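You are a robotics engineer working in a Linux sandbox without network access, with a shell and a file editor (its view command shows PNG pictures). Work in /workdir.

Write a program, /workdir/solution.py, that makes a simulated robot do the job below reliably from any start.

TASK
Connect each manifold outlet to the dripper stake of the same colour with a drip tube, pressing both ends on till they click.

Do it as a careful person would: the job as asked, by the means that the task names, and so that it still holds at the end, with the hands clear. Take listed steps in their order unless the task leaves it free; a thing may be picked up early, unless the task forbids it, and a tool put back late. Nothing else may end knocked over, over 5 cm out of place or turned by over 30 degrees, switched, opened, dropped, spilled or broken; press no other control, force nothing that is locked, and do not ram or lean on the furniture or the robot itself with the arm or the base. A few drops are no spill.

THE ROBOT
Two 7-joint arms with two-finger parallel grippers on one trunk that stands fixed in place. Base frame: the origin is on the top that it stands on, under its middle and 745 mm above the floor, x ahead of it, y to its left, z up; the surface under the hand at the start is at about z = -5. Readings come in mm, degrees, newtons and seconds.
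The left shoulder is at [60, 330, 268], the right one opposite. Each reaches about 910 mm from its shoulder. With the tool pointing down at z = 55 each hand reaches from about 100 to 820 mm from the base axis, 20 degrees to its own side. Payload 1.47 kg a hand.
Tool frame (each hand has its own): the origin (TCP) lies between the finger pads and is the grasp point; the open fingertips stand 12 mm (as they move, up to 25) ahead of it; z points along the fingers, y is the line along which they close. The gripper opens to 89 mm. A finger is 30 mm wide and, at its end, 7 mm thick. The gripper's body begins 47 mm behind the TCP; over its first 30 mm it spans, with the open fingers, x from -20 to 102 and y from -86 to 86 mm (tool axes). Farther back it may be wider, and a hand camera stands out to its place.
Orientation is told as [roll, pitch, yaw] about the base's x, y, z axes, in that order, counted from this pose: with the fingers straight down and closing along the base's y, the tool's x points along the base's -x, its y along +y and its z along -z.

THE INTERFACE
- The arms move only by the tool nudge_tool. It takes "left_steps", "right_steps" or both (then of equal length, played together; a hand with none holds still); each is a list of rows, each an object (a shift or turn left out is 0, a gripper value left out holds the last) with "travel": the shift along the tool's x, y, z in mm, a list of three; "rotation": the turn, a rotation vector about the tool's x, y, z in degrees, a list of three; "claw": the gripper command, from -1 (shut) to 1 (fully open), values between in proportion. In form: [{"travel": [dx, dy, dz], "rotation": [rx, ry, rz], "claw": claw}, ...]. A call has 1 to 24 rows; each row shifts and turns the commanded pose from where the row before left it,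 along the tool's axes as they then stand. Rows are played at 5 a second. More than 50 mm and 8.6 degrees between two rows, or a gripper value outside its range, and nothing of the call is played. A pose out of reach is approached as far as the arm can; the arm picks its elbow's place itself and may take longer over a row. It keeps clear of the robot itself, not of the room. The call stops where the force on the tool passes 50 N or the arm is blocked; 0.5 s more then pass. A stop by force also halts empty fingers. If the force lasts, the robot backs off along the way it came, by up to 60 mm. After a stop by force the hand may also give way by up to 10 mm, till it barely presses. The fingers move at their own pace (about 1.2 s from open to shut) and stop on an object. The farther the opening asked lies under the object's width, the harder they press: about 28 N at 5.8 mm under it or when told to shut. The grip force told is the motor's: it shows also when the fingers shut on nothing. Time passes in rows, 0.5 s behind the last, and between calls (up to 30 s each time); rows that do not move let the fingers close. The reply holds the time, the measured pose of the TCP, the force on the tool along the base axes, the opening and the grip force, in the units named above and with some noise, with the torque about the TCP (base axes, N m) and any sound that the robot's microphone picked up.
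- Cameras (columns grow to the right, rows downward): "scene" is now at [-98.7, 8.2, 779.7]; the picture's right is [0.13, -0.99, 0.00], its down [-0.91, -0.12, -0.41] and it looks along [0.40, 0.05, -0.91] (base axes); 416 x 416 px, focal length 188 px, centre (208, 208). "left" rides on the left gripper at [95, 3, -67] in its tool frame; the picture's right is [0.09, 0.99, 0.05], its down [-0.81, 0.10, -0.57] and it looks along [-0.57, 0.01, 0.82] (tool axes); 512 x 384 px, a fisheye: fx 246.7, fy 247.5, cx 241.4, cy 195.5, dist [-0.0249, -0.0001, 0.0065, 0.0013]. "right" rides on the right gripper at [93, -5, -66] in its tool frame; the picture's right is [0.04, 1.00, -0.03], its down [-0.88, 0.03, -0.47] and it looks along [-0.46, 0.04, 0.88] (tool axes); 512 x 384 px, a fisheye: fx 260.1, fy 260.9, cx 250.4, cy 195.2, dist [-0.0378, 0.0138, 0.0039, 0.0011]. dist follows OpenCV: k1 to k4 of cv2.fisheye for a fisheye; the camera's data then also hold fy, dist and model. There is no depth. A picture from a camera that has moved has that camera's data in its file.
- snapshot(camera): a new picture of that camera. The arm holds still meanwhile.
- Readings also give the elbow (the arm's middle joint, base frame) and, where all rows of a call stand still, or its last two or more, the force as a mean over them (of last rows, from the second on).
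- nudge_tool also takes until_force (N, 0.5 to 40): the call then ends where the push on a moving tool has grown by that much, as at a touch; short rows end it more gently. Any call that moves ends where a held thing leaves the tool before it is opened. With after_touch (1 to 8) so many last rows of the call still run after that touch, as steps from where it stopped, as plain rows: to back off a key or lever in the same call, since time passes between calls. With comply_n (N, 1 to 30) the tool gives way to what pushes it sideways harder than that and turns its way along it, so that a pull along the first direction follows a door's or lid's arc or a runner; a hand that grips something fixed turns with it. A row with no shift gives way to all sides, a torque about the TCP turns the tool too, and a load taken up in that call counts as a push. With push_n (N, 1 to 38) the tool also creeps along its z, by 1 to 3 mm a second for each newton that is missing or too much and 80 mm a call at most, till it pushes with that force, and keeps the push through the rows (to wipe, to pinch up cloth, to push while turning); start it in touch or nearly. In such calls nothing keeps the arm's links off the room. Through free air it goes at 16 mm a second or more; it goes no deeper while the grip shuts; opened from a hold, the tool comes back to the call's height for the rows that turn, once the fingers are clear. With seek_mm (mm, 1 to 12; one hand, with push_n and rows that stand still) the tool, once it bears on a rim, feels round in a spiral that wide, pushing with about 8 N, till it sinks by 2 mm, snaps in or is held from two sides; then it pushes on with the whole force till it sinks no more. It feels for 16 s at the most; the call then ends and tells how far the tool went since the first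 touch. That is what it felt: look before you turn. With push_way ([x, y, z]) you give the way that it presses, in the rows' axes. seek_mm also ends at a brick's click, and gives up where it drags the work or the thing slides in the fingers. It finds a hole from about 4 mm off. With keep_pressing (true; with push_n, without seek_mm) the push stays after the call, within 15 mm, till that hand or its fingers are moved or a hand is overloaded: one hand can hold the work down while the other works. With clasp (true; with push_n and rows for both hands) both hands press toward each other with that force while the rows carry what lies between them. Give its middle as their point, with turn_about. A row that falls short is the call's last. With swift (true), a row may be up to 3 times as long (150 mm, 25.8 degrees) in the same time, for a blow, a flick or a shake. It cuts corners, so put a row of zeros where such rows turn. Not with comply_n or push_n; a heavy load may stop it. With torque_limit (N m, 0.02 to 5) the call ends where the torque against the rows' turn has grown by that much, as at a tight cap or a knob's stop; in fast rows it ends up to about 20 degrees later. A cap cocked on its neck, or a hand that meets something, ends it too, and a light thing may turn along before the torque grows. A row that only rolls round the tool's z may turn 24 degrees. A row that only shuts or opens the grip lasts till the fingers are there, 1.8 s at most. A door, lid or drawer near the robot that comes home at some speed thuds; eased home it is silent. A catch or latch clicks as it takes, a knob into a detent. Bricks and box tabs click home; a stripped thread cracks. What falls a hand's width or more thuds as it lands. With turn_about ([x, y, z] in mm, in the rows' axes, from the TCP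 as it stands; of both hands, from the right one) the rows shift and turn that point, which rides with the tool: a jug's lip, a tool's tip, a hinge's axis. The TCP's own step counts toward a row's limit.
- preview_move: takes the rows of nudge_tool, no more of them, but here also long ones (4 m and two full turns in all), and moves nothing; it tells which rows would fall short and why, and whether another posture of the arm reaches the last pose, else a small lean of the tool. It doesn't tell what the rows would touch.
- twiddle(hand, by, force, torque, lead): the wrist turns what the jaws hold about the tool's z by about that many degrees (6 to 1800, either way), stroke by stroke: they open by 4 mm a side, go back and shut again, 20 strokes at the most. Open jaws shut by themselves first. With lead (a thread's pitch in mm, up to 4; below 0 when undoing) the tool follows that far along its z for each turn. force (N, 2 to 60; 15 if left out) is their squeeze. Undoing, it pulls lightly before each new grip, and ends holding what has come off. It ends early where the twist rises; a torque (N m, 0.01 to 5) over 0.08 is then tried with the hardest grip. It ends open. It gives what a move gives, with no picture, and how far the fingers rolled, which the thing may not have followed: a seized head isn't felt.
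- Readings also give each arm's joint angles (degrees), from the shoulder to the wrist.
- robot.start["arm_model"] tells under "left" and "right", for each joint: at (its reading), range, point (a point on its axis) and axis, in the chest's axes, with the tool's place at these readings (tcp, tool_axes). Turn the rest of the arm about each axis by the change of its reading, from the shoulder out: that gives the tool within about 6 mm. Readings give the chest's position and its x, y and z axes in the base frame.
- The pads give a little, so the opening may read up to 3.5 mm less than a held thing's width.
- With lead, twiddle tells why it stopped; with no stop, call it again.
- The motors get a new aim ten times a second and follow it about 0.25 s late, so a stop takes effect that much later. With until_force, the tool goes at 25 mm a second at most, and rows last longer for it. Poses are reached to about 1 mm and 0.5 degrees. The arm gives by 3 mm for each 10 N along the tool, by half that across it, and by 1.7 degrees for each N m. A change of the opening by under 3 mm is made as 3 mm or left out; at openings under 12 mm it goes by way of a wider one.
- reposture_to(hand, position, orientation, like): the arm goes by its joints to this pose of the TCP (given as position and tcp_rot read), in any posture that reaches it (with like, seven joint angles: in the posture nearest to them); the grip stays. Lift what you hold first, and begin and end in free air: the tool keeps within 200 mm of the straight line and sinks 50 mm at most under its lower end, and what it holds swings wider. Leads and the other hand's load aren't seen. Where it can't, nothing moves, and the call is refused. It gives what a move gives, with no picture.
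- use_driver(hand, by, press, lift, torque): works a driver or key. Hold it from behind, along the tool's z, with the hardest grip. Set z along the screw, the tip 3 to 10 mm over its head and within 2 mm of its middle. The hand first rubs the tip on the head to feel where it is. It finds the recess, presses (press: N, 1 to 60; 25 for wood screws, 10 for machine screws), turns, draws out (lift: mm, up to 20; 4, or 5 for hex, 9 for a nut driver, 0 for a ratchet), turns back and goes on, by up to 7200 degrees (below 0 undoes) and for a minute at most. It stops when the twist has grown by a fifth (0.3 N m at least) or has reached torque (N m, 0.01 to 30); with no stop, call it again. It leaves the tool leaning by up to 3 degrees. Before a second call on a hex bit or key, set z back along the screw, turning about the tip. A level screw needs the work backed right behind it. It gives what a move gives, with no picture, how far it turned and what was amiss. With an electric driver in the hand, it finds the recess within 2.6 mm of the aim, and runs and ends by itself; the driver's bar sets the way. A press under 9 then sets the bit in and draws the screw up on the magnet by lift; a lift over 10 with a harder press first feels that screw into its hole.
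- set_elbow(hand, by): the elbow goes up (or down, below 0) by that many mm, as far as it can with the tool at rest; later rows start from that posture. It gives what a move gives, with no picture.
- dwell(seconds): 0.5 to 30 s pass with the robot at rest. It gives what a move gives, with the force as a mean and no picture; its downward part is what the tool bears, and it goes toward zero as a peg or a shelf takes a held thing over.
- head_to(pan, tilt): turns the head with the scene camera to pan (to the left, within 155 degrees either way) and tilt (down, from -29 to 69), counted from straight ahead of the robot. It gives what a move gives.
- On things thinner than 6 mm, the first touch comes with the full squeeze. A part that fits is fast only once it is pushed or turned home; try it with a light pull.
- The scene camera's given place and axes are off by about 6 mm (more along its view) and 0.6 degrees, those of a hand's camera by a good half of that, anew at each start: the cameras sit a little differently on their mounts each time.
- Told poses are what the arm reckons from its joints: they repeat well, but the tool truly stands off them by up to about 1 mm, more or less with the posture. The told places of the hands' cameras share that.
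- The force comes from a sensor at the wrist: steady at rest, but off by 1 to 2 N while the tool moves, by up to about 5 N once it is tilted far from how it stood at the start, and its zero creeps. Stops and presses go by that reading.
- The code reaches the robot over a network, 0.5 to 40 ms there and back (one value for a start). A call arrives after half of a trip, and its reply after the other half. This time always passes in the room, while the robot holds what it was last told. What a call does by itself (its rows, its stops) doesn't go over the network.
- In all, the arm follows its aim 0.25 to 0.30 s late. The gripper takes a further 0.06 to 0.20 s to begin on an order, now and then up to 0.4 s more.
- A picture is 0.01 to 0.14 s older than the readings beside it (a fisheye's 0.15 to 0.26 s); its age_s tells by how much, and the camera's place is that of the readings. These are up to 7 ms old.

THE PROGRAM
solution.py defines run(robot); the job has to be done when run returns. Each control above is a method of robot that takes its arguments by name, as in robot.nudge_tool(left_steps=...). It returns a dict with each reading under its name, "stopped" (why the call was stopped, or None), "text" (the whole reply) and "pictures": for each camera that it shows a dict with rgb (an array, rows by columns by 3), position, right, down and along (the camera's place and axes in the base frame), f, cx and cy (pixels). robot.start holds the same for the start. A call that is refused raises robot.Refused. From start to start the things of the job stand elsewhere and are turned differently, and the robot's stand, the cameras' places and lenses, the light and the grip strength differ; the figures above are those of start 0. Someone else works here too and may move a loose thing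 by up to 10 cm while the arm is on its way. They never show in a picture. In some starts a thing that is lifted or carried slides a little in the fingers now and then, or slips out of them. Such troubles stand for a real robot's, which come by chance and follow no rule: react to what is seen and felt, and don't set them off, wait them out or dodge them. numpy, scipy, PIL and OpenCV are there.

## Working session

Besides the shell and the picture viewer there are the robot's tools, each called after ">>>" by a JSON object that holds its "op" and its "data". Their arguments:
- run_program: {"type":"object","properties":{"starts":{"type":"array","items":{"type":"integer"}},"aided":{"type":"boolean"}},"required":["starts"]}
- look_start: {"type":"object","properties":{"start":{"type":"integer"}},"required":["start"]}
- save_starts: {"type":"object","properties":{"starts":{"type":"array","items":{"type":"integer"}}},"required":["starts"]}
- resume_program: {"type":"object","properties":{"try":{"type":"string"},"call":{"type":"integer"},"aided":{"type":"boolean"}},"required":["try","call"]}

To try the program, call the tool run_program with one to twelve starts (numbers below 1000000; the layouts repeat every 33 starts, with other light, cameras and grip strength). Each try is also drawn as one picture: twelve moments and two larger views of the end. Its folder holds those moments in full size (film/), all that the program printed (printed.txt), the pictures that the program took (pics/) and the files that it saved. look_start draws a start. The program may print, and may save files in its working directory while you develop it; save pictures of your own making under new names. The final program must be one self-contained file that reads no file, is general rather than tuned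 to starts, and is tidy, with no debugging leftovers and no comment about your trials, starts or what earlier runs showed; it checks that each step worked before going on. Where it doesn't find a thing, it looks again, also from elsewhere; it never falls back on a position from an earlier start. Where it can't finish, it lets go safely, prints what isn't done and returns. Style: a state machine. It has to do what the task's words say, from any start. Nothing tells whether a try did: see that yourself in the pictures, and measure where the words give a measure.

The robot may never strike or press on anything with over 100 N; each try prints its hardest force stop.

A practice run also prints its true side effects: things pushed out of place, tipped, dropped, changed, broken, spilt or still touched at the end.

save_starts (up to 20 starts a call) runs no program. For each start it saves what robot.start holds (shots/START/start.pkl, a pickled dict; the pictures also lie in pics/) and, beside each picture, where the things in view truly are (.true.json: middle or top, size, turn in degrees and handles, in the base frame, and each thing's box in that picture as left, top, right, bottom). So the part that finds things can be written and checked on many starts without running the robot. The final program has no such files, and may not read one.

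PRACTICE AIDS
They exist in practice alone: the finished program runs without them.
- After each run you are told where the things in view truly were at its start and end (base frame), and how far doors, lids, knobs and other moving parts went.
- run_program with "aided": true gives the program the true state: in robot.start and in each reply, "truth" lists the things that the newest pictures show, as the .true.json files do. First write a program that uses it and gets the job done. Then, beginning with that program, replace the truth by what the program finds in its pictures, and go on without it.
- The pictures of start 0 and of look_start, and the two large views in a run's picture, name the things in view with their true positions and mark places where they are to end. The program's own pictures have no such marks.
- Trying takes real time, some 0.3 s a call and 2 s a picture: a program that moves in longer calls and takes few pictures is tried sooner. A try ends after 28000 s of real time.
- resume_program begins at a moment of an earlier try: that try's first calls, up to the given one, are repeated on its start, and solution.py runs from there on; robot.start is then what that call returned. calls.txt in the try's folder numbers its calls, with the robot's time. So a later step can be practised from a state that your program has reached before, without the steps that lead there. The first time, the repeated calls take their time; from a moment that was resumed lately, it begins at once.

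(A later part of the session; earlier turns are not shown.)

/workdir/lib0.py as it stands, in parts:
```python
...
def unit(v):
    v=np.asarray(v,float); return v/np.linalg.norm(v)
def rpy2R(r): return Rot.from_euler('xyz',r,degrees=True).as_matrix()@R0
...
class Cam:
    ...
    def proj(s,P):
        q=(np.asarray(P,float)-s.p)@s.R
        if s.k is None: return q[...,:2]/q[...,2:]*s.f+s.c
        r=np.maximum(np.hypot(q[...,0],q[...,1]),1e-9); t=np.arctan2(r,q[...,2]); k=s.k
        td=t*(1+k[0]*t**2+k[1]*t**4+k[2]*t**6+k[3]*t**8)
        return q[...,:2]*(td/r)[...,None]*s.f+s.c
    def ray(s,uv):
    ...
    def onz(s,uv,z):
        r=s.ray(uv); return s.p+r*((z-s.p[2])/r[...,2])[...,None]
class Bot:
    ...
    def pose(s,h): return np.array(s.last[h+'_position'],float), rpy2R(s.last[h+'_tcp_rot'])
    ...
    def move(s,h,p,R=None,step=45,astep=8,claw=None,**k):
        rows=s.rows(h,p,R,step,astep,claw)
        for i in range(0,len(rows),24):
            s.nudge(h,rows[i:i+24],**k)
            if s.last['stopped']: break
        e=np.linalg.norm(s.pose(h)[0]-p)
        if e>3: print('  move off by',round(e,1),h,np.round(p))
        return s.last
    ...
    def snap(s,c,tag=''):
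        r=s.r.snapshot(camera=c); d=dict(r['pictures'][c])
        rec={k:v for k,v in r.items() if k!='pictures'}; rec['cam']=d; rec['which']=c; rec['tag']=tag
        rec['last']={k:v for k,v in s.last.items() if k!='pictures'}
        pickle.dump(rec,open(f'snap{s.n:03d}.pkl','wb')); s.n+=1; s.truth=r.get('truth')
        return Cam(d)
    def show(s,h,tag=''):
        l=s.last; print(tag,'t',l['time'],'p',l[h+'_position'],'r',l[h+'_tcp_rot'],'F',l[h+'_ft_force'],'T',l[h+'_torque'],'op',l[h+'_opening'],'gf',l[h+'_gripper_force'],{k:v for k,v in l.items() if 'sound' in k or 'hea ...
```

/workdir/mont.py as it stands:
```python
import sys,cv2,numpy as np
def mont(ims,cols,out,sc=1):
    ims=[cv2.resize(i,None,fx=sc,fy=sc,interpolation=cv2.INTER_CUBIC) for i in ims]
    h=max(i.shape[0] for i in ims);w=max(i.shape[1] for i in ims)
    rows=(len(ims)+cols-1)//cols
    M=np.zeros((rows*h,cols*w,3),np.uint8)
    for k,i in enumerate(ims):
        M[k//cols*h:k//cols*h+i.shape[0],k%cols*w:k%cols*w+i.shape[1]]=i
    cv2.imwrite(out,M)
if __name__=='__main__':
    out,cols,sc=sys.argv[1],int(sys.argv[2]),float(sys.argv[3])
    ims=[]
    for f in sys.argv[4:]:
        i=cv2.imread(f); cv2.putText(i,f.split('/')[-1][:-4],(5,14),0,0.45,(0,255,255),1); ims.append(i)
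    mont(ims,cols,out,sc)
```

>>> {"op": "run_program", "data": {"starts": [0], "aided": true}}

```text
start 0: the program ran to its end; ended at 26 s after 28 calls; force stops 0; side effects: none; picture: runs/003_start0/film.png
truly, at the start (base frame, mm): drip tube middle [296.0, 395.0, -1.0]; tube connector middle [236.0, 340.0, 3.0], turned 162.0 degrees; tube connector middle [275.0, 305.0, 3.0], turned 150.0 degrees; drip tube middle [353.0, 426.0, 2.0]; tube connector middle [287.0, 363.0, 4.0], turned -43.0 degrees; tube connector middle [357.0, 331.0, 3.0], turned -13.0 degrees; drip tube middle [423.0, 426.0, -1.0]; tube connector middle [439.0, 339.0, 3.0], turned 129.0 degrees; tube connector middle [479.0, 358.0, 3.0], turned 65.0 degrees; drip tube middle [171.0, -215.0, -1.0]; tube connector middle [97.0, -169.0, 3.0], turned -144.0 degrees; tube connector middle [160.0, -122.0, 3.0], turned 0.0 degrees; drip tube middle [255.0, -307.0, -1.0]; tube connector middle [288.0, -222.0, 3.0], turned 140.0 degrees; tube connector middle [336.0, -266.0, 3.0], turned -42.0 degrees
truly, at the end (base frame, mm): drip tube middle [296.0, 395.0, -1.0]; tube connector middle [236.0, 340.0, 3.0], turned 162.0 degrees; tube connector middle [275.0, 305.0, 3.0], turned 150.0 degrees; drip tube middle [353.0, 426.0, 2.0]; tube connector middle [287.0, 363.0, 4.0], turned -43.0 degrees; tube connector middle [357.0, 331.0, 3.0], turned -13.0 degrees; drip tube middle [423.0, 426.0, -1.0]; tube connector middle [439.0, 339.0, 3.0], turned 129.0 degrees; tube connector middle [479.0, 358.0, 3.0], turned 65.0 degrees; drip tube middle [171.0, -215.0, -1.0]; tube connector middle [97.0, -169.0, 3.0], turned -144.0 degrees; tube connector middle [160.0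, -122.0, 3.0], turned 0.0 degrees; drip tube middle [255.0, -307.0, -1.0]; tube connector middle [288.0, -222.0, 3.0], turned 140.0 degrees; tube connector middle [336.0, -266.0, 3.0], turned -42.0 degrees
 'yaw': 162.0, 'tilt': 90, 'foot_top_z': [-5.0, 12.0]}, {'name': 'tube connector', 'centre': [275.0, 305.0, 3.0], 'size': [17.0, 17.0, 38.0], 'yaw': 150.0, 'tilt': 90, 'foot_top_z': [-5.0, 12.0]}, {'name': 'drip tube', 'centre': [353.0, 426.0, 2.0], 'corners': [[362.0, 484.0, 5.0], [295.0, 378.0, 4.0], [361.0, 347.0, 3.0], [387.0, 476.0, 4.0]], 'top_z': 5.0}, {'name': 'tube connector', 'centre': [287.0, 363.0, 4.0], 'size': [17.0, 17.0, 38.0], 'yaw': -43.0, 'tilt': 89, 'foot_top_z': [-6.0, 13.0]}, {'name': 'tube connector', 'centre': [357.0, 331.0, 3.0], 'size': [17.0, 17.0, 38.0], 'yaw': -13.0, 'tilt': 90, 'foot_top_z': [-5.0, 12.0]}, {'name': 'drip tube', 'centre': [423.0, 426.0, -1.0], 'corners': [[406.0, 486.0, -3.0], [385.0, 471.0, -3.0], [432.0, 354.0, 3.0], [472.0, 373.0, 3.0]], 'top_z': 3.0}, {'name': 'tube connector', 'centre': [439.0, 339.0, 3.0], 'size': [17.0, 17.0, 38.0], 'yaw': 129.0, 'tilt': 90, 'foot_top_z': [-5.0, 12.0]}, {'name': 'tube connector', 'centre': [479.0, 358.0, 3.0], 'size': [17.0, 17.0, 38.0], 'yaw': 65.0, 'tilt': 90, 'foot_top_z': [-5.0, 12.0]}, {'name': 'drip tube', 'centre': [171.0, -215.0, -1.0], 'corners': [[160.0, -139.0, 3.0], [108.0, -182.0, 3.0], [186.0, -265.0, -3.0], [218.0, -241.0, -3.0]], 'top_z': 3.0}, {'name': 'tube connector', 'centre': [97.0, -169.0, 3.0], 'size': [17.0, 17.0, 38.0], 'yaw': -144.0, 'tilt': 90, 'foot_top_z': [-5.0, 12.0]}, {'name': 'tube connector', 'centre': [160.0, -122.0, 3.0], 'size': [17.0, 17.0, 38.0], 'yaw': 0.0, 'tilt': 90, 'foot_top_z': [-5.0, 12.0]}, {'name': 'drip tube', 'centre': [255.0, -307.0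, -1.0], 'corners': [[278.0, -236.0, 3.0], [208.0, -333.0, -3.0], [234.0, -358.0, -3.0], [324.0, -277.0, 3.0]], 'top_z': 3.0}, {'name': 'tube connector', 'centre': [288.0, -222.0, 3.0], 'size': [17.0, 17.0, 38.0], 'yaw': 140.0, 'tilt': 90, 'foot_top_z': [-5.0, 12.0]}, {'name': 'tube connector', 'centre': [336.0, -266.0, 3.0], 'size': [17.0, 17.0, 38.0], 'yaw': -42.0, 'tilt': 90, 'foot_top_z': [-5.0, 12.0]}, {'name': 'white daisy nursery pot', 'centre': [670.0, 565.0, 56.0], 'size': [107.0, 107.0, 122.0], 'yaw': -96.0, 'tilt': 0, 'foot_top_z': [-5.0, 117.0]}]
  move off by 8.2 left [280 280 200]
  move off by 94.7 left [270 200 160]
 t 22.6 p [284.5, 284.3, 200.6] r [-0.1, 0.0, -83.3] F [0.3, 0.4, 0.2] T [-0.07, 0.05, 0.0] op 88.8 gf 0.1 {}
  move off by 43.3 right [ 330 -150  200]
 t 26.0 p [347.6, -174.9, 230.7] r [10.0, -37.9, 61.4] F [0.3, 0.2, -0.1] T [-0.02, 0.04, 0.02] op 88.8 gf 0.0 {}
```

```bash
cd /workdir; ls runs/003_start0 runs/003_start0/*/; head -c 2500 runs/003_start0/printed.txt; cut -c1-200 runs/003_start0/calls.txt | tail -12
```

```text
runs/003_start0:
calls.txt
film
film.png
pics
printed.txt
snap000.pkl
snap001.pkl
snap002.pkl
snap003.pkl
snap004.pkl
snap005.pkl
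snap006.pkl
snap007.pkl
snap008.pkl
snap009.pkl
snap010.pkl
snap011.pkl
solution.py

runs/003_start0/film/:
00_0s.png
01_6s.png
02_6s.png
03_12s.png
04_12s.png
05_17s.png
06_17s.png
07_22s.png
08_22s.png
09_23s.png
10_23s.png
11_26s.png

runs/003_start0/pics/:
000_left.json
000_left.png
000_right.json
000_right.png
000_scene.json
000_scene.png
003_left.json
003_left.png
006_left.json
006_left.png
008_left.json
008_left.png
010_left.json
010_left.png
014_left.json
014_left.png
016_left.json
016_left.png
019_left.json
019_left.png
022_left.json
022_left.png
024_left.json
024_left.png
029_left.json
029_left.png
030_scene.json
030_scene.png
032_right.json
032_right.png
dict_keys(['stopped', 'text', 'time', 'left_position', 'left_tcp_rot', 'left_ft_force', 'left_torque', 'left_opening', 'left_gripper_force', 'left_joint angles', 'left_elbow', 'right_position', 'right_tcp_rot', 'right_ft_force', 'right_torque', 'right_opening', 'right_gripper_force', 'right_joint angles', 'right_elbow', 'chest position', 'chest axes', 'head pan, tilt', 'truth', 'pictures', 'arm_model'])
time: 4.9
left_position: [300.6, 101.1, 250.9]
left_tcp_rot: [0.0, 0.0, 0.1]
left_ft_force: [-0.1, 0.3, 0.0]
left_torque: [-0.04, -0.02, 0.0]
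left_opening: 88.8
left_gripper_force: 0.0
left_joint angles: [77.2, -32.2, -28.3, 139.0, -15.5, 70.6, -121.9]
left_elbow: [58.2, 449.9, 541.1]
right_position: [400.6, -249.5, 320.1]
right_tcp_rot: [0.0, 0.0, 0.0]
right_ft_force: [0.1, 0.4, -0.2]
right_torque: [-0.07, 0.01, 0.0]
right_opening: 88.8
right_gripper_force: 0.0
right_joint angles: [17.3, -25.2, -3.2, 126.0, -1.4, 79.1, -165.4]
right_elbow: [-12.8, -356.0, 555.1]
left joints allow a turn about the tool's z of: [110.0, -360.0]
chest position: [-0.1, 0.1, 268.1]
chest axes: [[1.0, 0.0, 0.0], [0.0, 1.0, 0.0], [0.0, 0.0, 1.0]]
head pan, tilt: [7.6, 66.0]
dict_keys(['stopped', 'text', 'time', 'left_position', 'left_tcp_rot', 'left_ft_force', 'left_torque', 'left_opening', 'left_gripper_force', 'left_joint angles', 'left_elbow', 'right_position', 'right_tcp_rot', 'right_ft_force', 'right_torque', 'right_opening', 'right_gripper_force', 'right_joint angles', 'right_elbow', "left joints allow a turn about the tool's z of", 'chest position', 'chest axes', 'head pan, tilt', 'truth', 'pictures']) dict_keys([])
 t 9.5 p [215.4, 106.9, 130.4] r [0.2, -39.9, -0.1] F [0.3, -0.1, 0.2] T [0.01, 0.04, 0.02] op 88.8 gf 0.1 {}
[{'name': 'drip tube', 'centre': [296.0, 395.0, -1.0], 'corners': [[317.0, 449.0, -2.0], [241.0, 356.0, 3.0], [283.0, 319.0, 3.0], [340.0, 437.0, -3.0]], 'top_z': 3.0}, {'name': 'tube connector', 'centre': [236.0, 340.0, 3.0], 'size': [17.0, 17.0, 38.0], 'yaw': 162.0, 'tilt': 90, 'foot_top_z': [-5.0, 12.0]}, {'name': 'tube connector', 'centre': [275.0, 305.0, 3.0], 'size': [17.0, 17.0, 38.0], 'yaw': 150.0, 'tilt': 90, 'foot_top_z': [-5.0, 12.0]}, {'name': 'drip tube', 'centre': [353.0, 426.0, 2.0], 'corners': [[362.0, 484.0, 5.0], [295.0, 378.0, 4.0], [361.0, 347.0, 3.0], [387.0, 476.0, 4.0]], 'top_z': 5.0},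 {'name': 'tube connector', 'centre': [287.0, 363.0, 4.0], 'size': [17.0, 17.0, 38.0], 'yaw': -43.0, 'tilt': 89, 'foot_top_z': [-6.0, 13.0]}, {'name'17 15.4 s snapshot
18 16.7 s nudge_tool
19 16.7 s snapshot
20 17.6 s nudge_tool
21 17.6 s snapshot
22 19.0 s nudge_tool
23 21.9 s nudge_tool
24 22.6 s nudge_tool
25 22.6 s snapshot
26 22.7 s snapshot
27 26.0 s nudge_tool
28 26.0 s snapshot
```

View /workdir/runs/003_start0/film.png

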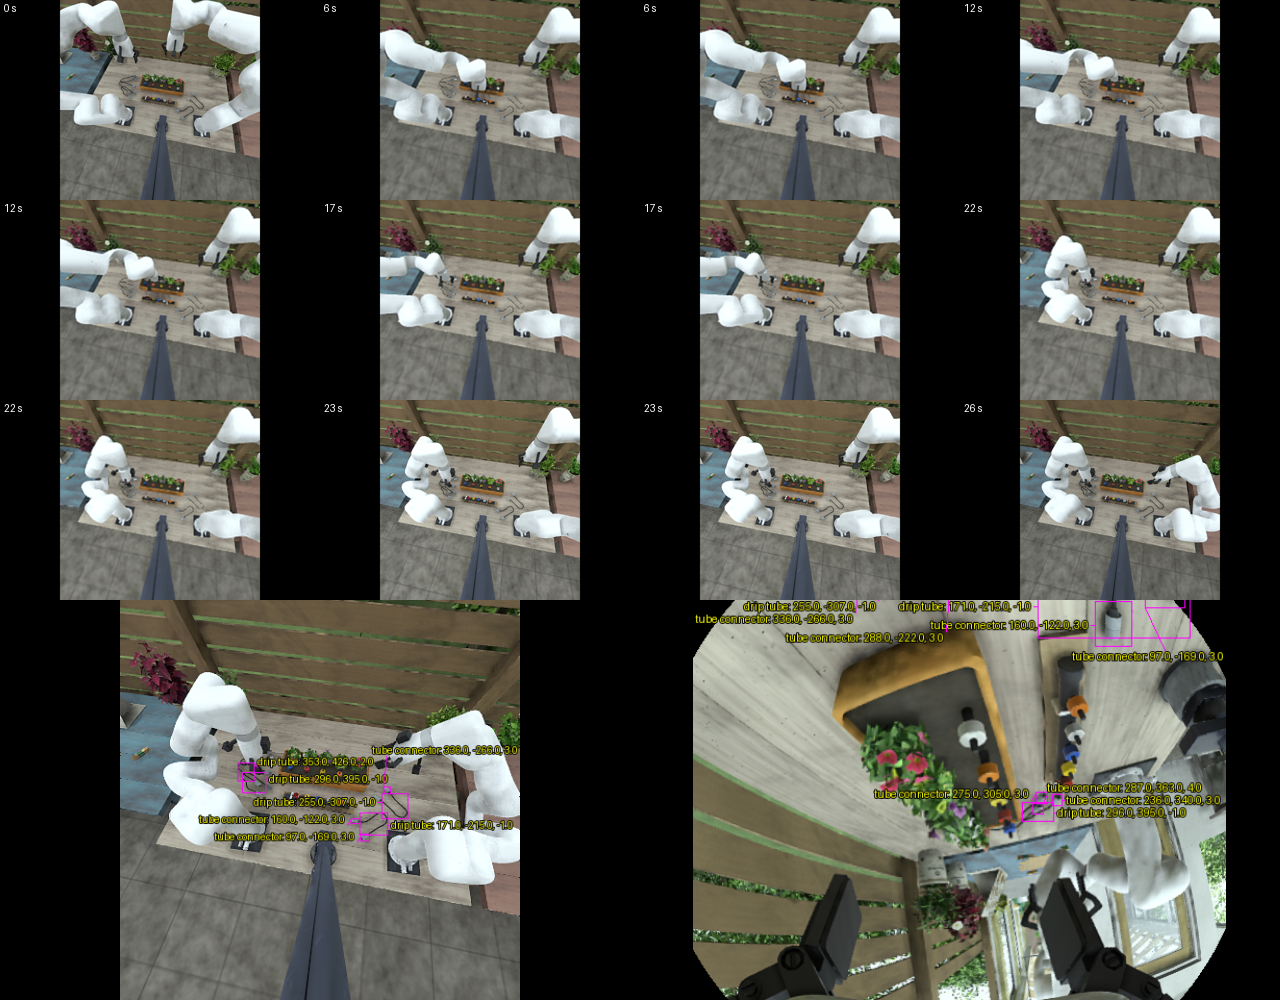

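```bash
cd /workdir; P=runs/003_start0/pics; python3 mont.py v/a.png 3 1.3 $P/003_left.png $P/006_left.png $P/008_left.png $P/010_left.png $P/014_left.png $P/016_left.png $P/019_left.png $P/022_left.png $P/024_left.png; python3 -c "
import pickle
for i in (9,11): print(pickle.load(open(f'runs/003_start0/snap{i:03d}.pkl','rb'))['last']['text'])"
```

```text
time: 22.6
left_position: [284.5, 284.3, 200.6]
left_tcp_rot: [-0.1, 0.0, -83.3]
left_ft_force: [0.3, 0.4, 0.2]
left_torque: [-0.07, 0.05, 0.0]
left_opening: 88.8
left_gripper_force: 0.1
left_joint angles: [115.0, -116.0, -41.4, 151.1, -57.4, 135.2, -175.2]
left_elbow: [210.0, 570.1, 175.1]
left hand out of reach, approached as far as the arm can: row 1 (row 1: joint 2, 7 at its end (1 is at the shoulder); short by 15.0 mm and 7.0 degrees)
right_position: [400.6, -249.5, 320.1]
right_tcp_rot: [0.0, 0.0, 0.0]
right_ft_force: [0.0, 0.2, -0.2]
right_torque: [-0.03, 0.0, -0.01]
right_opening: 88.8
right_gripper_force: 0.0
right_joint angles: [17.4, -25.2, -3.3, 126.0, -1.4, 79.1, -165.3]
right_elbow: [-12.9, -356.0, 554.9]
left joints allow a turn about the tool's z of: [0.0, -360.0]
chest position: [-0.1, 0.1, 268.1]
chest axes: [[1.0, 0.0, 0.0], [0.0, 1.0, 0.0], [0.0, 0.0, 1.0]]
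head pan, tilt: [7.6, 66.0]
time: 26.0
left_position: [284.6, 284.3, 200.6]
left_tcp_rot: [-0.1, 0.0, -83.3]
left_ft_force: [0.1, 0.3, 0.0]
left_torque: [-0.05, 0.02, 0.0]
left_opening: 88.8
left_gripper_force: 0.1
left_joint angles: [115.0, -116.0, -41.4, 151.1, -57.4, 135.2, -175.2]
left_elbow: [210.0, 570.1, 175.1]
right_position: [347.6, -174.9, 230.7]
right_tcp_rot: [10.0, -37.9, 61.4]
right_ft_force: [0.3, 0.2, -0.1]
right_torque: [-0.02, 0.04, 0.02]
right_opening: 88.8
right_gripper_force: 0.0
right_joint angles: [92.8, -115.9, -61.5, 156.7, -68.3, 86.3, -175.3]
right_elbow: [120.2, -601.9, 162.9]
right hand out of reach, approached as far as the arm can: row 10 (row 10: joint 2, 7 at its end (1 is at the shoulder); short by 4.0 mm and 3.0 degrees)
right joints allow a turn about the tool's z of: [360.0, 0.0]
chest position: [-0.1, 0.1, 268.1]
chest axes: [[1.0, 0.0, 0.0], [0.0, 1.0, 0.0], [0.0, 0.0, 1.0]]
head pan, tilt: [7.6, 66.0]
```

View /workdir/v/a.png

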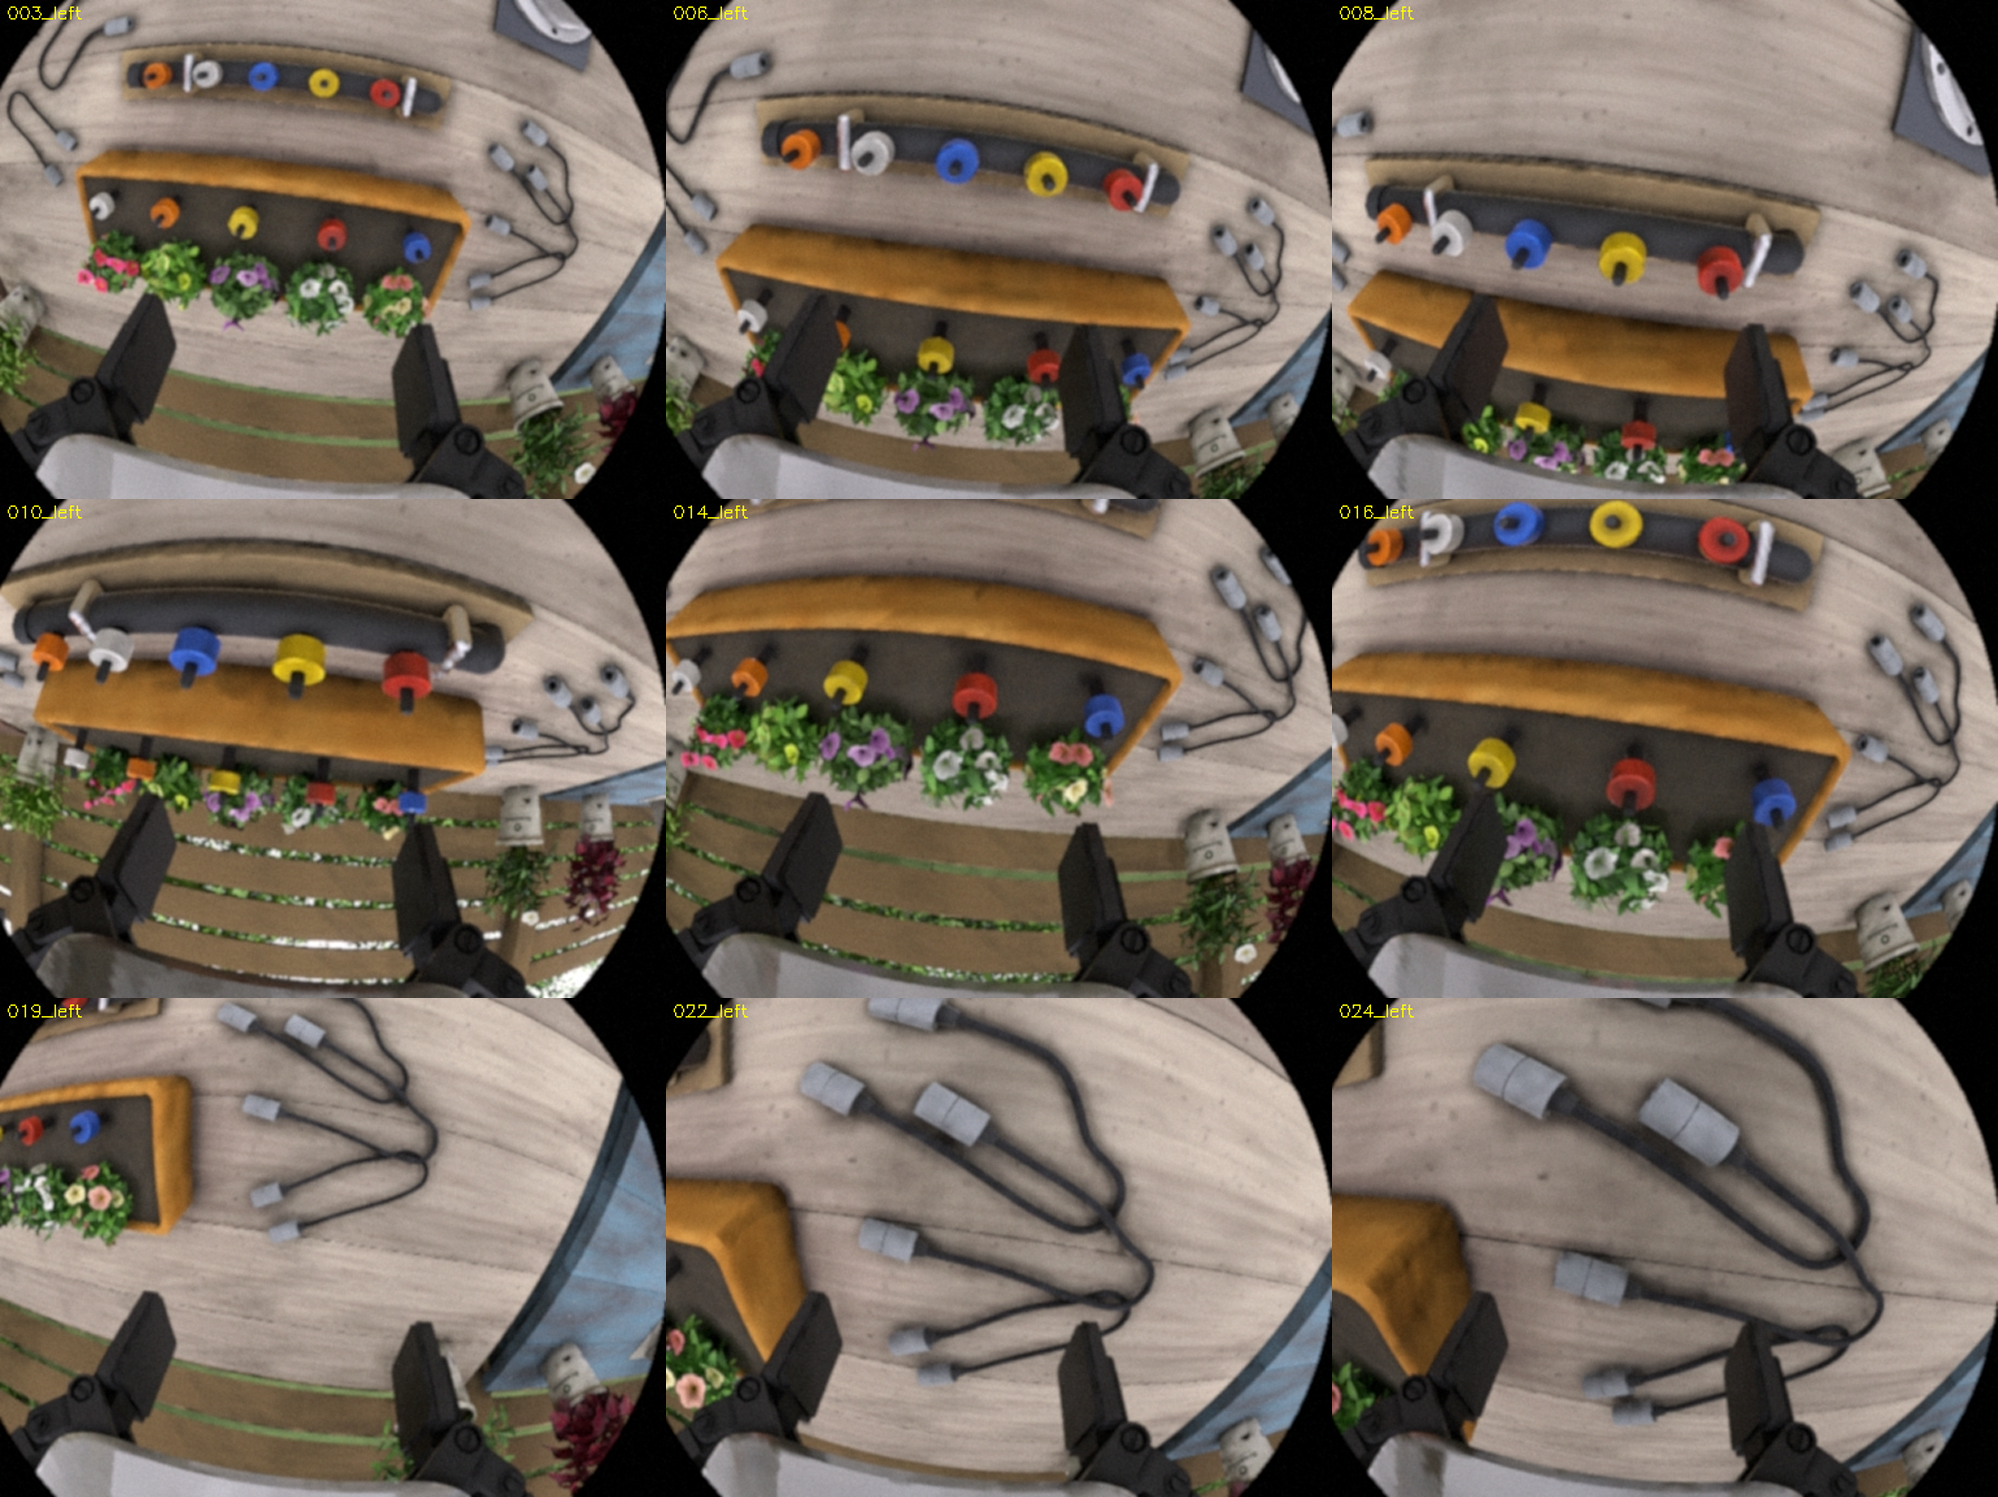

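```bash
cd /workdir; cat >> lib0.py <<'E'
class Arm:
    def __init__(s,start,h):
        m=start['arm_model'][h]; C=np.array(start['chest axes'],float).T; c=np.array(start['chest position'],float)
        s.q0=np.array(m['at']); s.lim=np.array(m['range']); s.pt=np.array(m['point'])@C.T+c
        s.ax=np.array([unit(a) for a in np.array(m['axis'])@C.T]); s.tcp=C@np.array(m['tcp'])+c; s.Rt=C@np.array(m['tool_axes']).T
    def fk(s,q):
        Rs=Rot.from_rotvec(s.ax*np.radians(q-s.q0)[:,None]).as_matrix()
        R=np.eye(3);t=np.zeros(3);P=[];A=[]
        for i in range(7):
            P.append(R@s.pt[i]+t);A.append(R@s.ax[i])
            t=t+R@(s.pt[i]-Rs[i]@s.pt[i]);R=R@Rs[i]
        return R@s.tcp+t,R@s.Rt,np.array(P),np.array(A)
    def ik(s,p,R,q,it=60):
        q=np.array(q,float)
        for _ in range(it):
            pc,Rc,P,A=s.fk(q); e=np.r_[(p-pc)/300,Rot.from_matrix(R@Rc.T).as_rotvec()]
            if np.linalg.norm(e)<1e-3: return q
            J=np.vstack([np.cross(A,pc-P).T/300,A.T]); d=J.T@np.linalg.solve(J@J.T+1e-3*np.eye(6),e)
            d*=min(1,.4/np.abs(d).max()); q=np.clip(q+np.degrees(d),s.lim[:,0]+3,s.lim[:,1]-3)
        return None
def tri(obs):
    A=0;b=0
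    for c,uv in obs:
        r=c.ray(uv);M=np.eye(3)-np.outer(r,r);A=A+M;b=b+M@c.p
    return np.linalg.solve(A,b)
E
python3 -c "
from lib0 import *
from mont import mont
S=[pickle.load(open(f'runs/003_start0/snap{i:03d}.pkl','rb')) for i in range(12)]
def crop(i,x,y,w=50,k=6):
    im=np.ascontiguousarray(S[i]['cam']['rgb'][...,::-1]); im=cv2.copyMakeBorder(im,w,w,w,w,0)[y:y+2*w,x:x+2*w]
    im=cv2.resize(im,None,fx=k,fy=k,interpolation=cv2.INTER_CUBIC)
    for j in range(0,2*w,10):
        cv2.putText(im,str(x-w+j),(j*k+3,10),0,.33,(0,255,255));cv2.putText(im,str(y-w+j),(0,j*k+3),0,.33,(0,255,255))
        for l in range(0,2*w,10): cv2.circle(im,(j*k+k//2,l*k+k//2),1,(0,255,0),-1)
    return im
mont([crop(3,230,130),crop(2,220,200),crop(5,220,30),crop(5,230,220),crop(8,150,70),crop(8,280,100)],3,'v/a.png')
"

```

```text
(no output)
```

View /workdir/v/a.png

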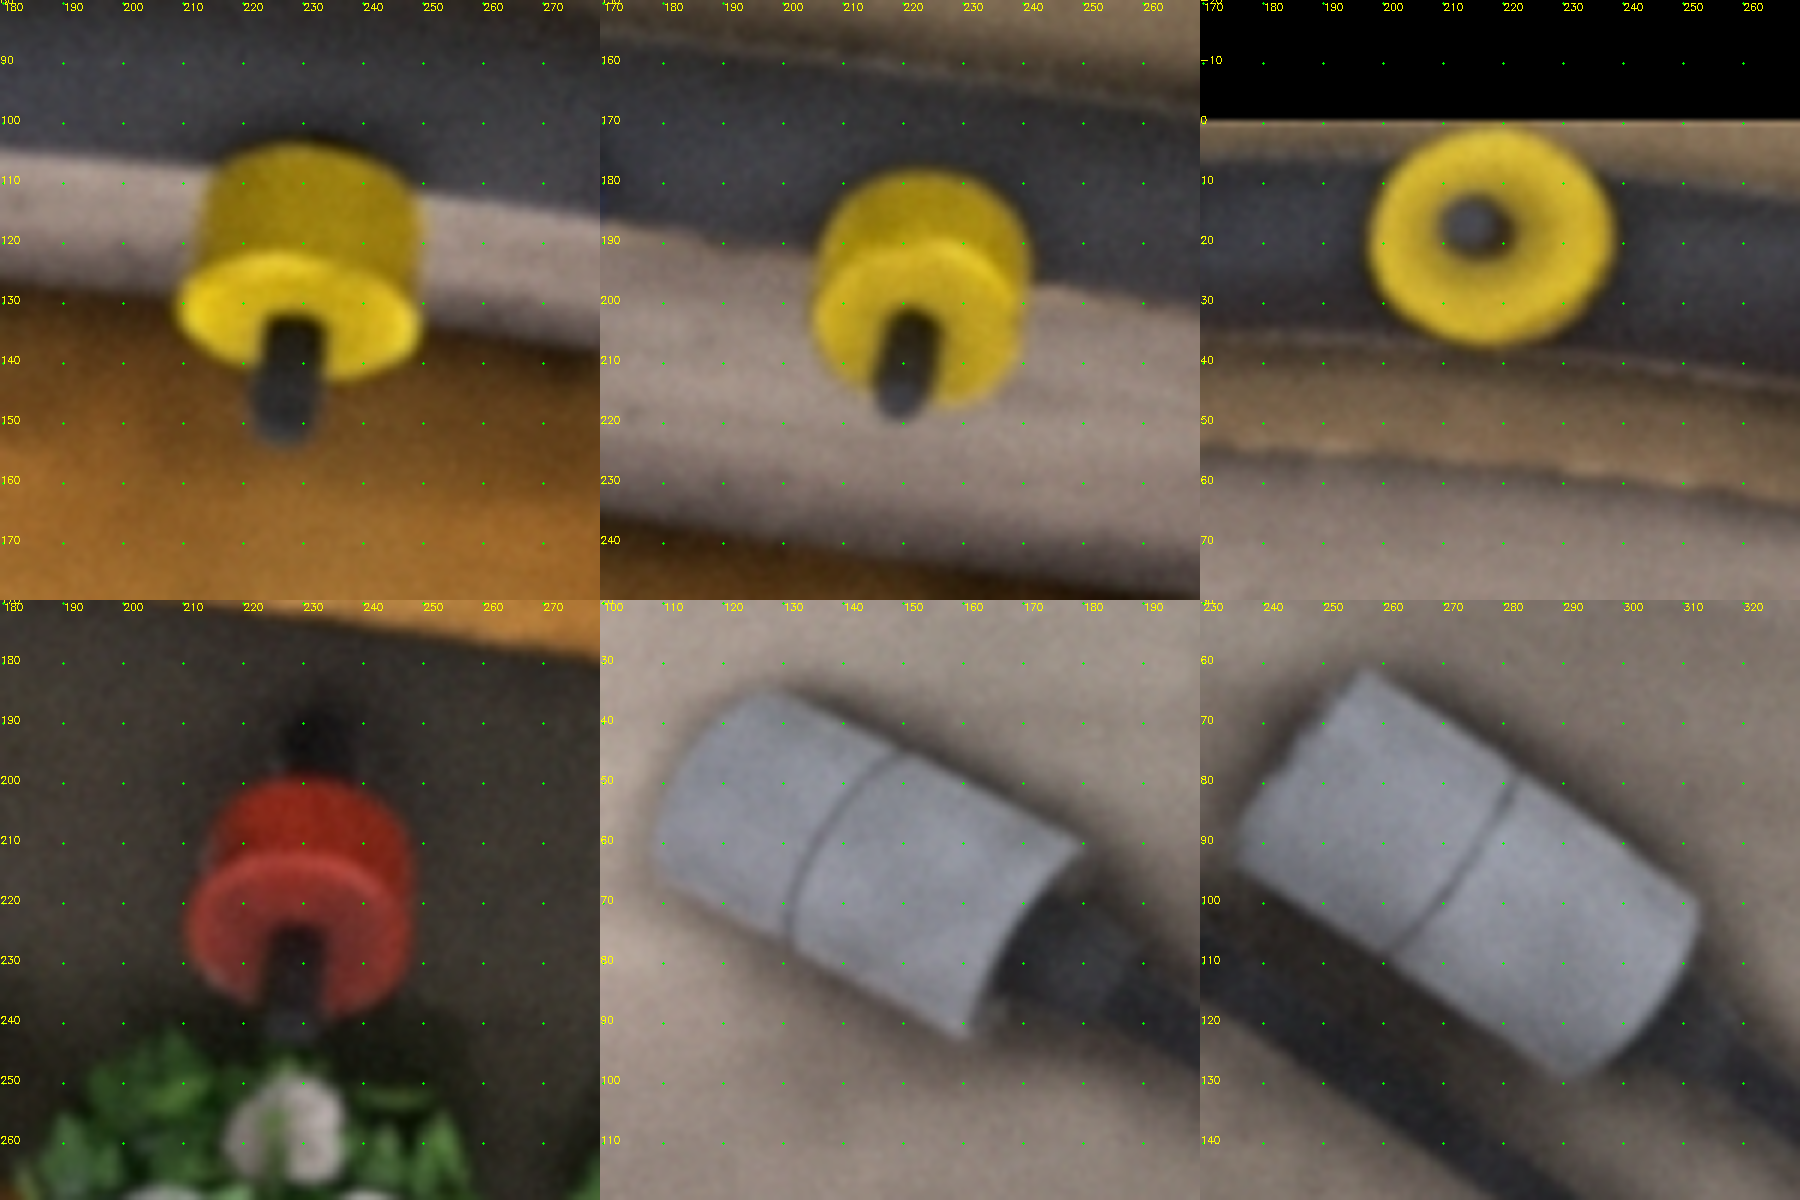

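```bash
cd /workdir; python3 -c "
from lib0 import *
np.set_printoptions(precision=1,suppress=True)
C=[Cam(pickle.load(open(f'runs/003_start0/snap{i:03d}.pkl','rb'))['cam']) for i in range(12)]
top=tri([(C[3],(228.8,132)),(C[2],(221.3,203)),(C[5],(217.8,19))]); print('top',top,[C[i].proj(top) for i in (3,2,5)])
tip=tri([(C[3],(226.7,150)),(C[2],(219,215)),(C[5],(215.3,17))]); print('tip',tip)
print('dia',np.linalg.norm(C[5].onz((197.5,19),top[2])-C[5].onz((238.5,19),top[2])), np.linalg.norm(C[3].onz((208.5,130.5),top[2])-C[3].onz((249.3,133.5),top[2])))
print('barb',np.linalg.norm(C[3].onz((220.7,149),tip[2])-C[3].onz((232.7,150),tip[2])))
for h in (10,12,14): print(h,C[3].proj(top+[-11,0,-h]))
print('conn',C[8].onz((245,78),4),C[8].onz((302,115),4),C[8].onz((256.5,61),4),C[8].onz((235.5,93),4))
print('red stake',tri([(C[5],(228.5,225.5)),(C[4],((975-666)/1.3,(701-499)/1.3)),(C[0],(332/1.3,238/1.3))]))
f=lambda i,x,y:(C[i],((x-666*(i%3))/1.3,(y-499*(i//3))/1.3))
print('flower',tri([f(0,312,285),f(4,947,765),f(5,1600,862)]))
print('rim corner',tri([f(0,471,222),f(1,1190,327),f(4,1180,675),f(5,1852,757)]))
print('clamp',tri([f(0,410,97),f(1,1148,187),f(2,1758,258),f(5,1761,552)]))
"

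```

```text
top [226.2  99.5  50.7] [array([227.4, 132.8]), array([222.3, 202. ]), array([218.1,  19.5])]
tip [226.2  99.6  62.5]
dia 24.6857599613912 23.703758558070344
barb 6.684963217999439
10 [229.3 108.1]
12 [229.7 105.3]
14 [230.1 102.5]
conn [278.1 340.2   4. ] [291.4 367.2   4. ] [270.  344.2   4. ] [285.2 336.7   4. ]
red stake [345.8 119.8  92.5]
flower [384.2 107.4 109.1]
rim corner [333.7 258.4  53.4]
clamp [228.7 175.2  28.3]
```

```bash
cd /workdir; cat >> lib0.py <<'E'
def grasp_R(a,theta):
    a=unit(a); d=unit(np.array([0,0,-1.])+a*a[2]); t=np.radians(theta)
    z=a*np.cos(t)+d*np.sin(t); x=a*np.sin(t)-d*np.cos(t)
    return np.array([x,np.cross(z,x),z]).T
def hd(deg): return np.array([np.cos(np.radians(deg)),np.sin(np.radians(deg)),0])
def claw(mm): return float(np.clip(mm/44.5-1,-1,1))
def conns(t): return [(c['centre'],c['yaw'],c['tilt']) for c in t if c['name']=='tube connector']
E
cat > e2.py <<'E'
def run(robot):
    b=Bot(robot); h='right'
    a=hd(48); c=np.array([336,-266,3.5])+4*a
    R=grasp_R(a,90)
    b.move(h,c+[0,0,150],R,claw=claw(40)); b.show(h); print(b.last['right_joint angles'])
    b.move('left',[300,-50,250],rpy2R([0,-20,-40]))
    b.move('left',[260,-130,70],rpy2R([0,-45,-45])); print(b.last['left_joint angles'])
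    b.move(h,c+[0,0,40],R); b.snap(h); b.snap('left')
    b.move(h,c+[0,0,0],R,step=3,until_force=4); b.show(h,'touch'); print(b.last['text'])
    p,_=b.pose(h); b.move(h,p+[0,0,4]); b.claw(h,-1); b.show(h,'grip'); b.snap(h); b.snap('left')
    b.move('left',[260,-130,130],rpy2R([0,-55,-45]))
    for z in (80,160,240,340):
        b.move(h,[c[0],c[1],z],step=20); b.show(h); b.snap('left'); print([x for x in conns(b.truth) if x[0][1]<-180 and x[0][0]>200])
    for i in range(8):
        robot.dwell(seconds=0.5); b.snap('left'); print([x for x in conns(b.truth) if x[0][1]<-180 and x[0][0]>200])
    b.snap(h)
E
cat lib0.py e2.py > solution.py
```

```text
(no output)
```

>>> {"op": "run_program", "data": {"starts": [0], "aided": true}}

```text
start 0: the program ran to its end; ended at 30 s after 37 calls; force stops 0; side effects: drip tube b is still touched; picture: runs/004_start0/film.png
truly, at the start (base frame, mm): drip tube middle [296.0, 395.0, -1.0]; tube connector middle [236.0, 340.0, 3.0], turned 162.0 degrees; tube connector middle [275.0, 305.0, 3.0], turned 150.0 degrees; drip tube middle [353.0, 426.0, 2.0]; tube connector middle [287.0, 363.0, 4.0], turned -43.0 degrees; tube connector middle [357.0, 331.0, 3.0], turned -13.0 degrees; drip tube middle [423.0, 426.0, -1.0]; tube connector middle [439.0, 339.0, 3.0], turned 129.0 degrees; tube connector middle [479.0, 358.0, 3.0], turned 65.0 degrees; drip tube middle [171.0, -215.0, -1.0]; tube connector middle [97.0, -169.0, 3.0], turned -144.0 degrees; tube connector middle [160.0, -122.0, 3.0], turned 0.0 degrees; drip tube middle [255.0, -307.0, -1.0]; tube connector middle [288.0, -222.0, 3.0], turned 140.0 degrees; tube connector middle [336.0, -266.0, 3.0], turned -42.0 degrees
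truly, at the end (base frame, mm): drip tube middle [296.0, 395.0, -1.0]; tube connector middle [236.0, 340.0, 3.0], turned 162.0 degrees; tube connector middle [275.0, 305.0, 3.0], turned 150.0 degrees; drip tube middle [353.0, 426.0, 2.0]; drip tube middle [171.0, -215.0, -1.0]; tube connector middle [97.0, -169.0, 3.0], turned -144.0 degrees; tube connector middle [160.0, -122.0, 3.0], turned 0.0 degrees; drip tube middle [271.0, -332.0, 242.0]; tube connector middle [255.0, -293.0, 119.0], turned -34.0 degrees; tube connector middle [336.0, -265.0, 320.0], turned 121.0 degrees
338.5, -262.2, 18.9] r [0.0, 0.1, -132.2] F [0.5, 0.2, 0.5] T [-0.02, 0.08, -0.01] op 40.0 gf 0.0 {}
time: 13.0
left_position: [259.0, -129.8, 70.1]
left_tcp_rot: [0.1, -44.8, -45.2]
left_ft_force: [0.1, 0.0, -0.2]
left_torque: [-0.02, 0.0, 0.01]
left_opening: 88.8
left_gripper_force: 0.0
left_joint angles: [79.1, 13.9, -11.8, 134.7, -126.6, 17.0, -33.9]
left_elbow: [92.9, 214.1, 539.9]
right_position: [338.5, -262.2, 18.9]
right_tcp_rot: [0.0, 0.1, -132.2]
right_ft_force: [0.5, 0.2, 0.5]
right_torque: [-0.02, 0.08, -0.01]
right_opening: 40.0
right_gripper_force: 0.0
right_joint angles: [4.2, -5.2, 10.2, 166.3, 3.1, 18.8, -36.3]
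right_elbow: [84.2, -319.0, 565.0]
right joints allow a turn about the tool's z of: [220.0, -140.0]
chest position: [-0.1, 0.1, 268.1]
chest axes: [[1.0, 0.0, 0.0], [0.0, 1.0, 0.0], [0.0, 0.0, 1.0]]
head pan, tilt: [7.6, 66.0]
stopped in row 10 (right hand): the force on the tool changed by as much as was asked; the commanded pose now lies on the row's line, as far along as the tool got
grip t 15.1 p [338.6, -262.6, 23.1] r [-0.2, -0.2, -132.2] F [0.3, 0.0, -0.2] T [-0.01, 0.03, 0.0] op 16.8 gf 27.8 {}
 t 18.0 p [337.8, -262.9, 80.1] r [-0.1, 0.0, -132.1] F [0.1, 0.0, -0.6] T [0.0, 0.01, 0.0] op 16.8 gf 27.7 {}
[([286.0, -221.0, 4.0], -35.0, 87), ([335.0, -266.0, 60.0], 124.0, 90)]
 t 19.3 p [338.6, -262.9, 159.5] r [-0.1, 0.0, -132.2] F [0.5, 0.3, -0.5] T [-0.03, 0.06, -0.01] op 16.8 gf 28.1 {}
[([279.0, -238.0, 12.0], -62.0, 56), ([336.0, -266.0, 140.0], 126.0, 90)]
 t 20.9 p [339.0, -263.0, 240.5] r [-0.1, 0.0, -132.2] F [0.1, 0.5, -1.2] T [-0.05, -0.01, -0.01] op 16.8 gf 28.1 {}
[([264.0, -279.0, 21.0], -37.0, 26), ([336.0, -266.0, 221.0], 121.0, 90)]
 t 22.4 p [338.6, -262.3, 340.0] r [-0.1, 0.0, -132.2] F [-0.1, 0.4, -0.6] T [-0.05, -0.02, 0.0] op 16.8 gf 28.3 {}
[([254.0, -288.0, 122.0], -36.0, 23), ([336.0, -265.0, 320.0], 123.0, 90)]
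[([255.0, -293.0, 119.0], -35.0, 21), ([336.0, -265.0, 320.0], 122.0, 90)]
[([255.0, -293.0, 119.0], -34.0, 21), ([336.0, -265.0, 320.0], 122.0, 90)]
[([255.0, -293.0, 119.0], -34.0, 21), ([336.0, -265.0, 320.0], 122.0, 90)]
[([255.0, -293.0, 119.0], -34.0, 21), ([336.0, -265.0, 320.0], 122.0, 90)]
[([255.0, -293.0, 119.0], -34.0, 21), ([336.0, -265.0, 320.0], 121.0, 90)]
[([255.0, -293.0, 119.0], -34.0, 21), ([336.0, -265.0, 320.0], 121.0, 90)]
[([255.0, -293.0, 119.0], -34.0, 21), ([336.0, -265.0, 320.0], 121.0, 90)]
[([255.0, -293.0, 119.0], -34.0, 21), ([336.0, -265.0, 320.0], 121.0, 90)]
```

```bash
cd /workdir; P=runs/004_start0/pics; ls $P/*.png | tr '\n' ' '; F=($(ls $P/*.png | tail -n +4)); python3 mont.py v/a.png 3 1.1 ${F[@]:0:8} ${F[-1]}
```

```text
runs/004_start0/pics/000_left.png runs/004_start0/pics/000_right.png runs/004_start0/pics/000_scene.png runs/004_start0/pics/006_right.png runs/004_start0/pics/007_left.png runs/004_start0/pics/012_right.png runs/004_start0/pics/013_left.png runs/004_start0/pics/016_left.png runs/004_start0/pics/019_left.png runs/004_start0/pics/021_left.png runs/004_start0/pics/023_left.png runs/004_start0/pics/025_left.png runs/004_start0/pics/028_left.png runs/004_start0/pics/030_left.png runs/004_start0/pics/032_left.png runs/004_start0/pics/034_left.png runs/004_start0/pics/036_left.png runs/004_start0/pics/039_left.png runs/004_start0/pics/041_left.png runs/004_start0/pics/042_right.png 
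```

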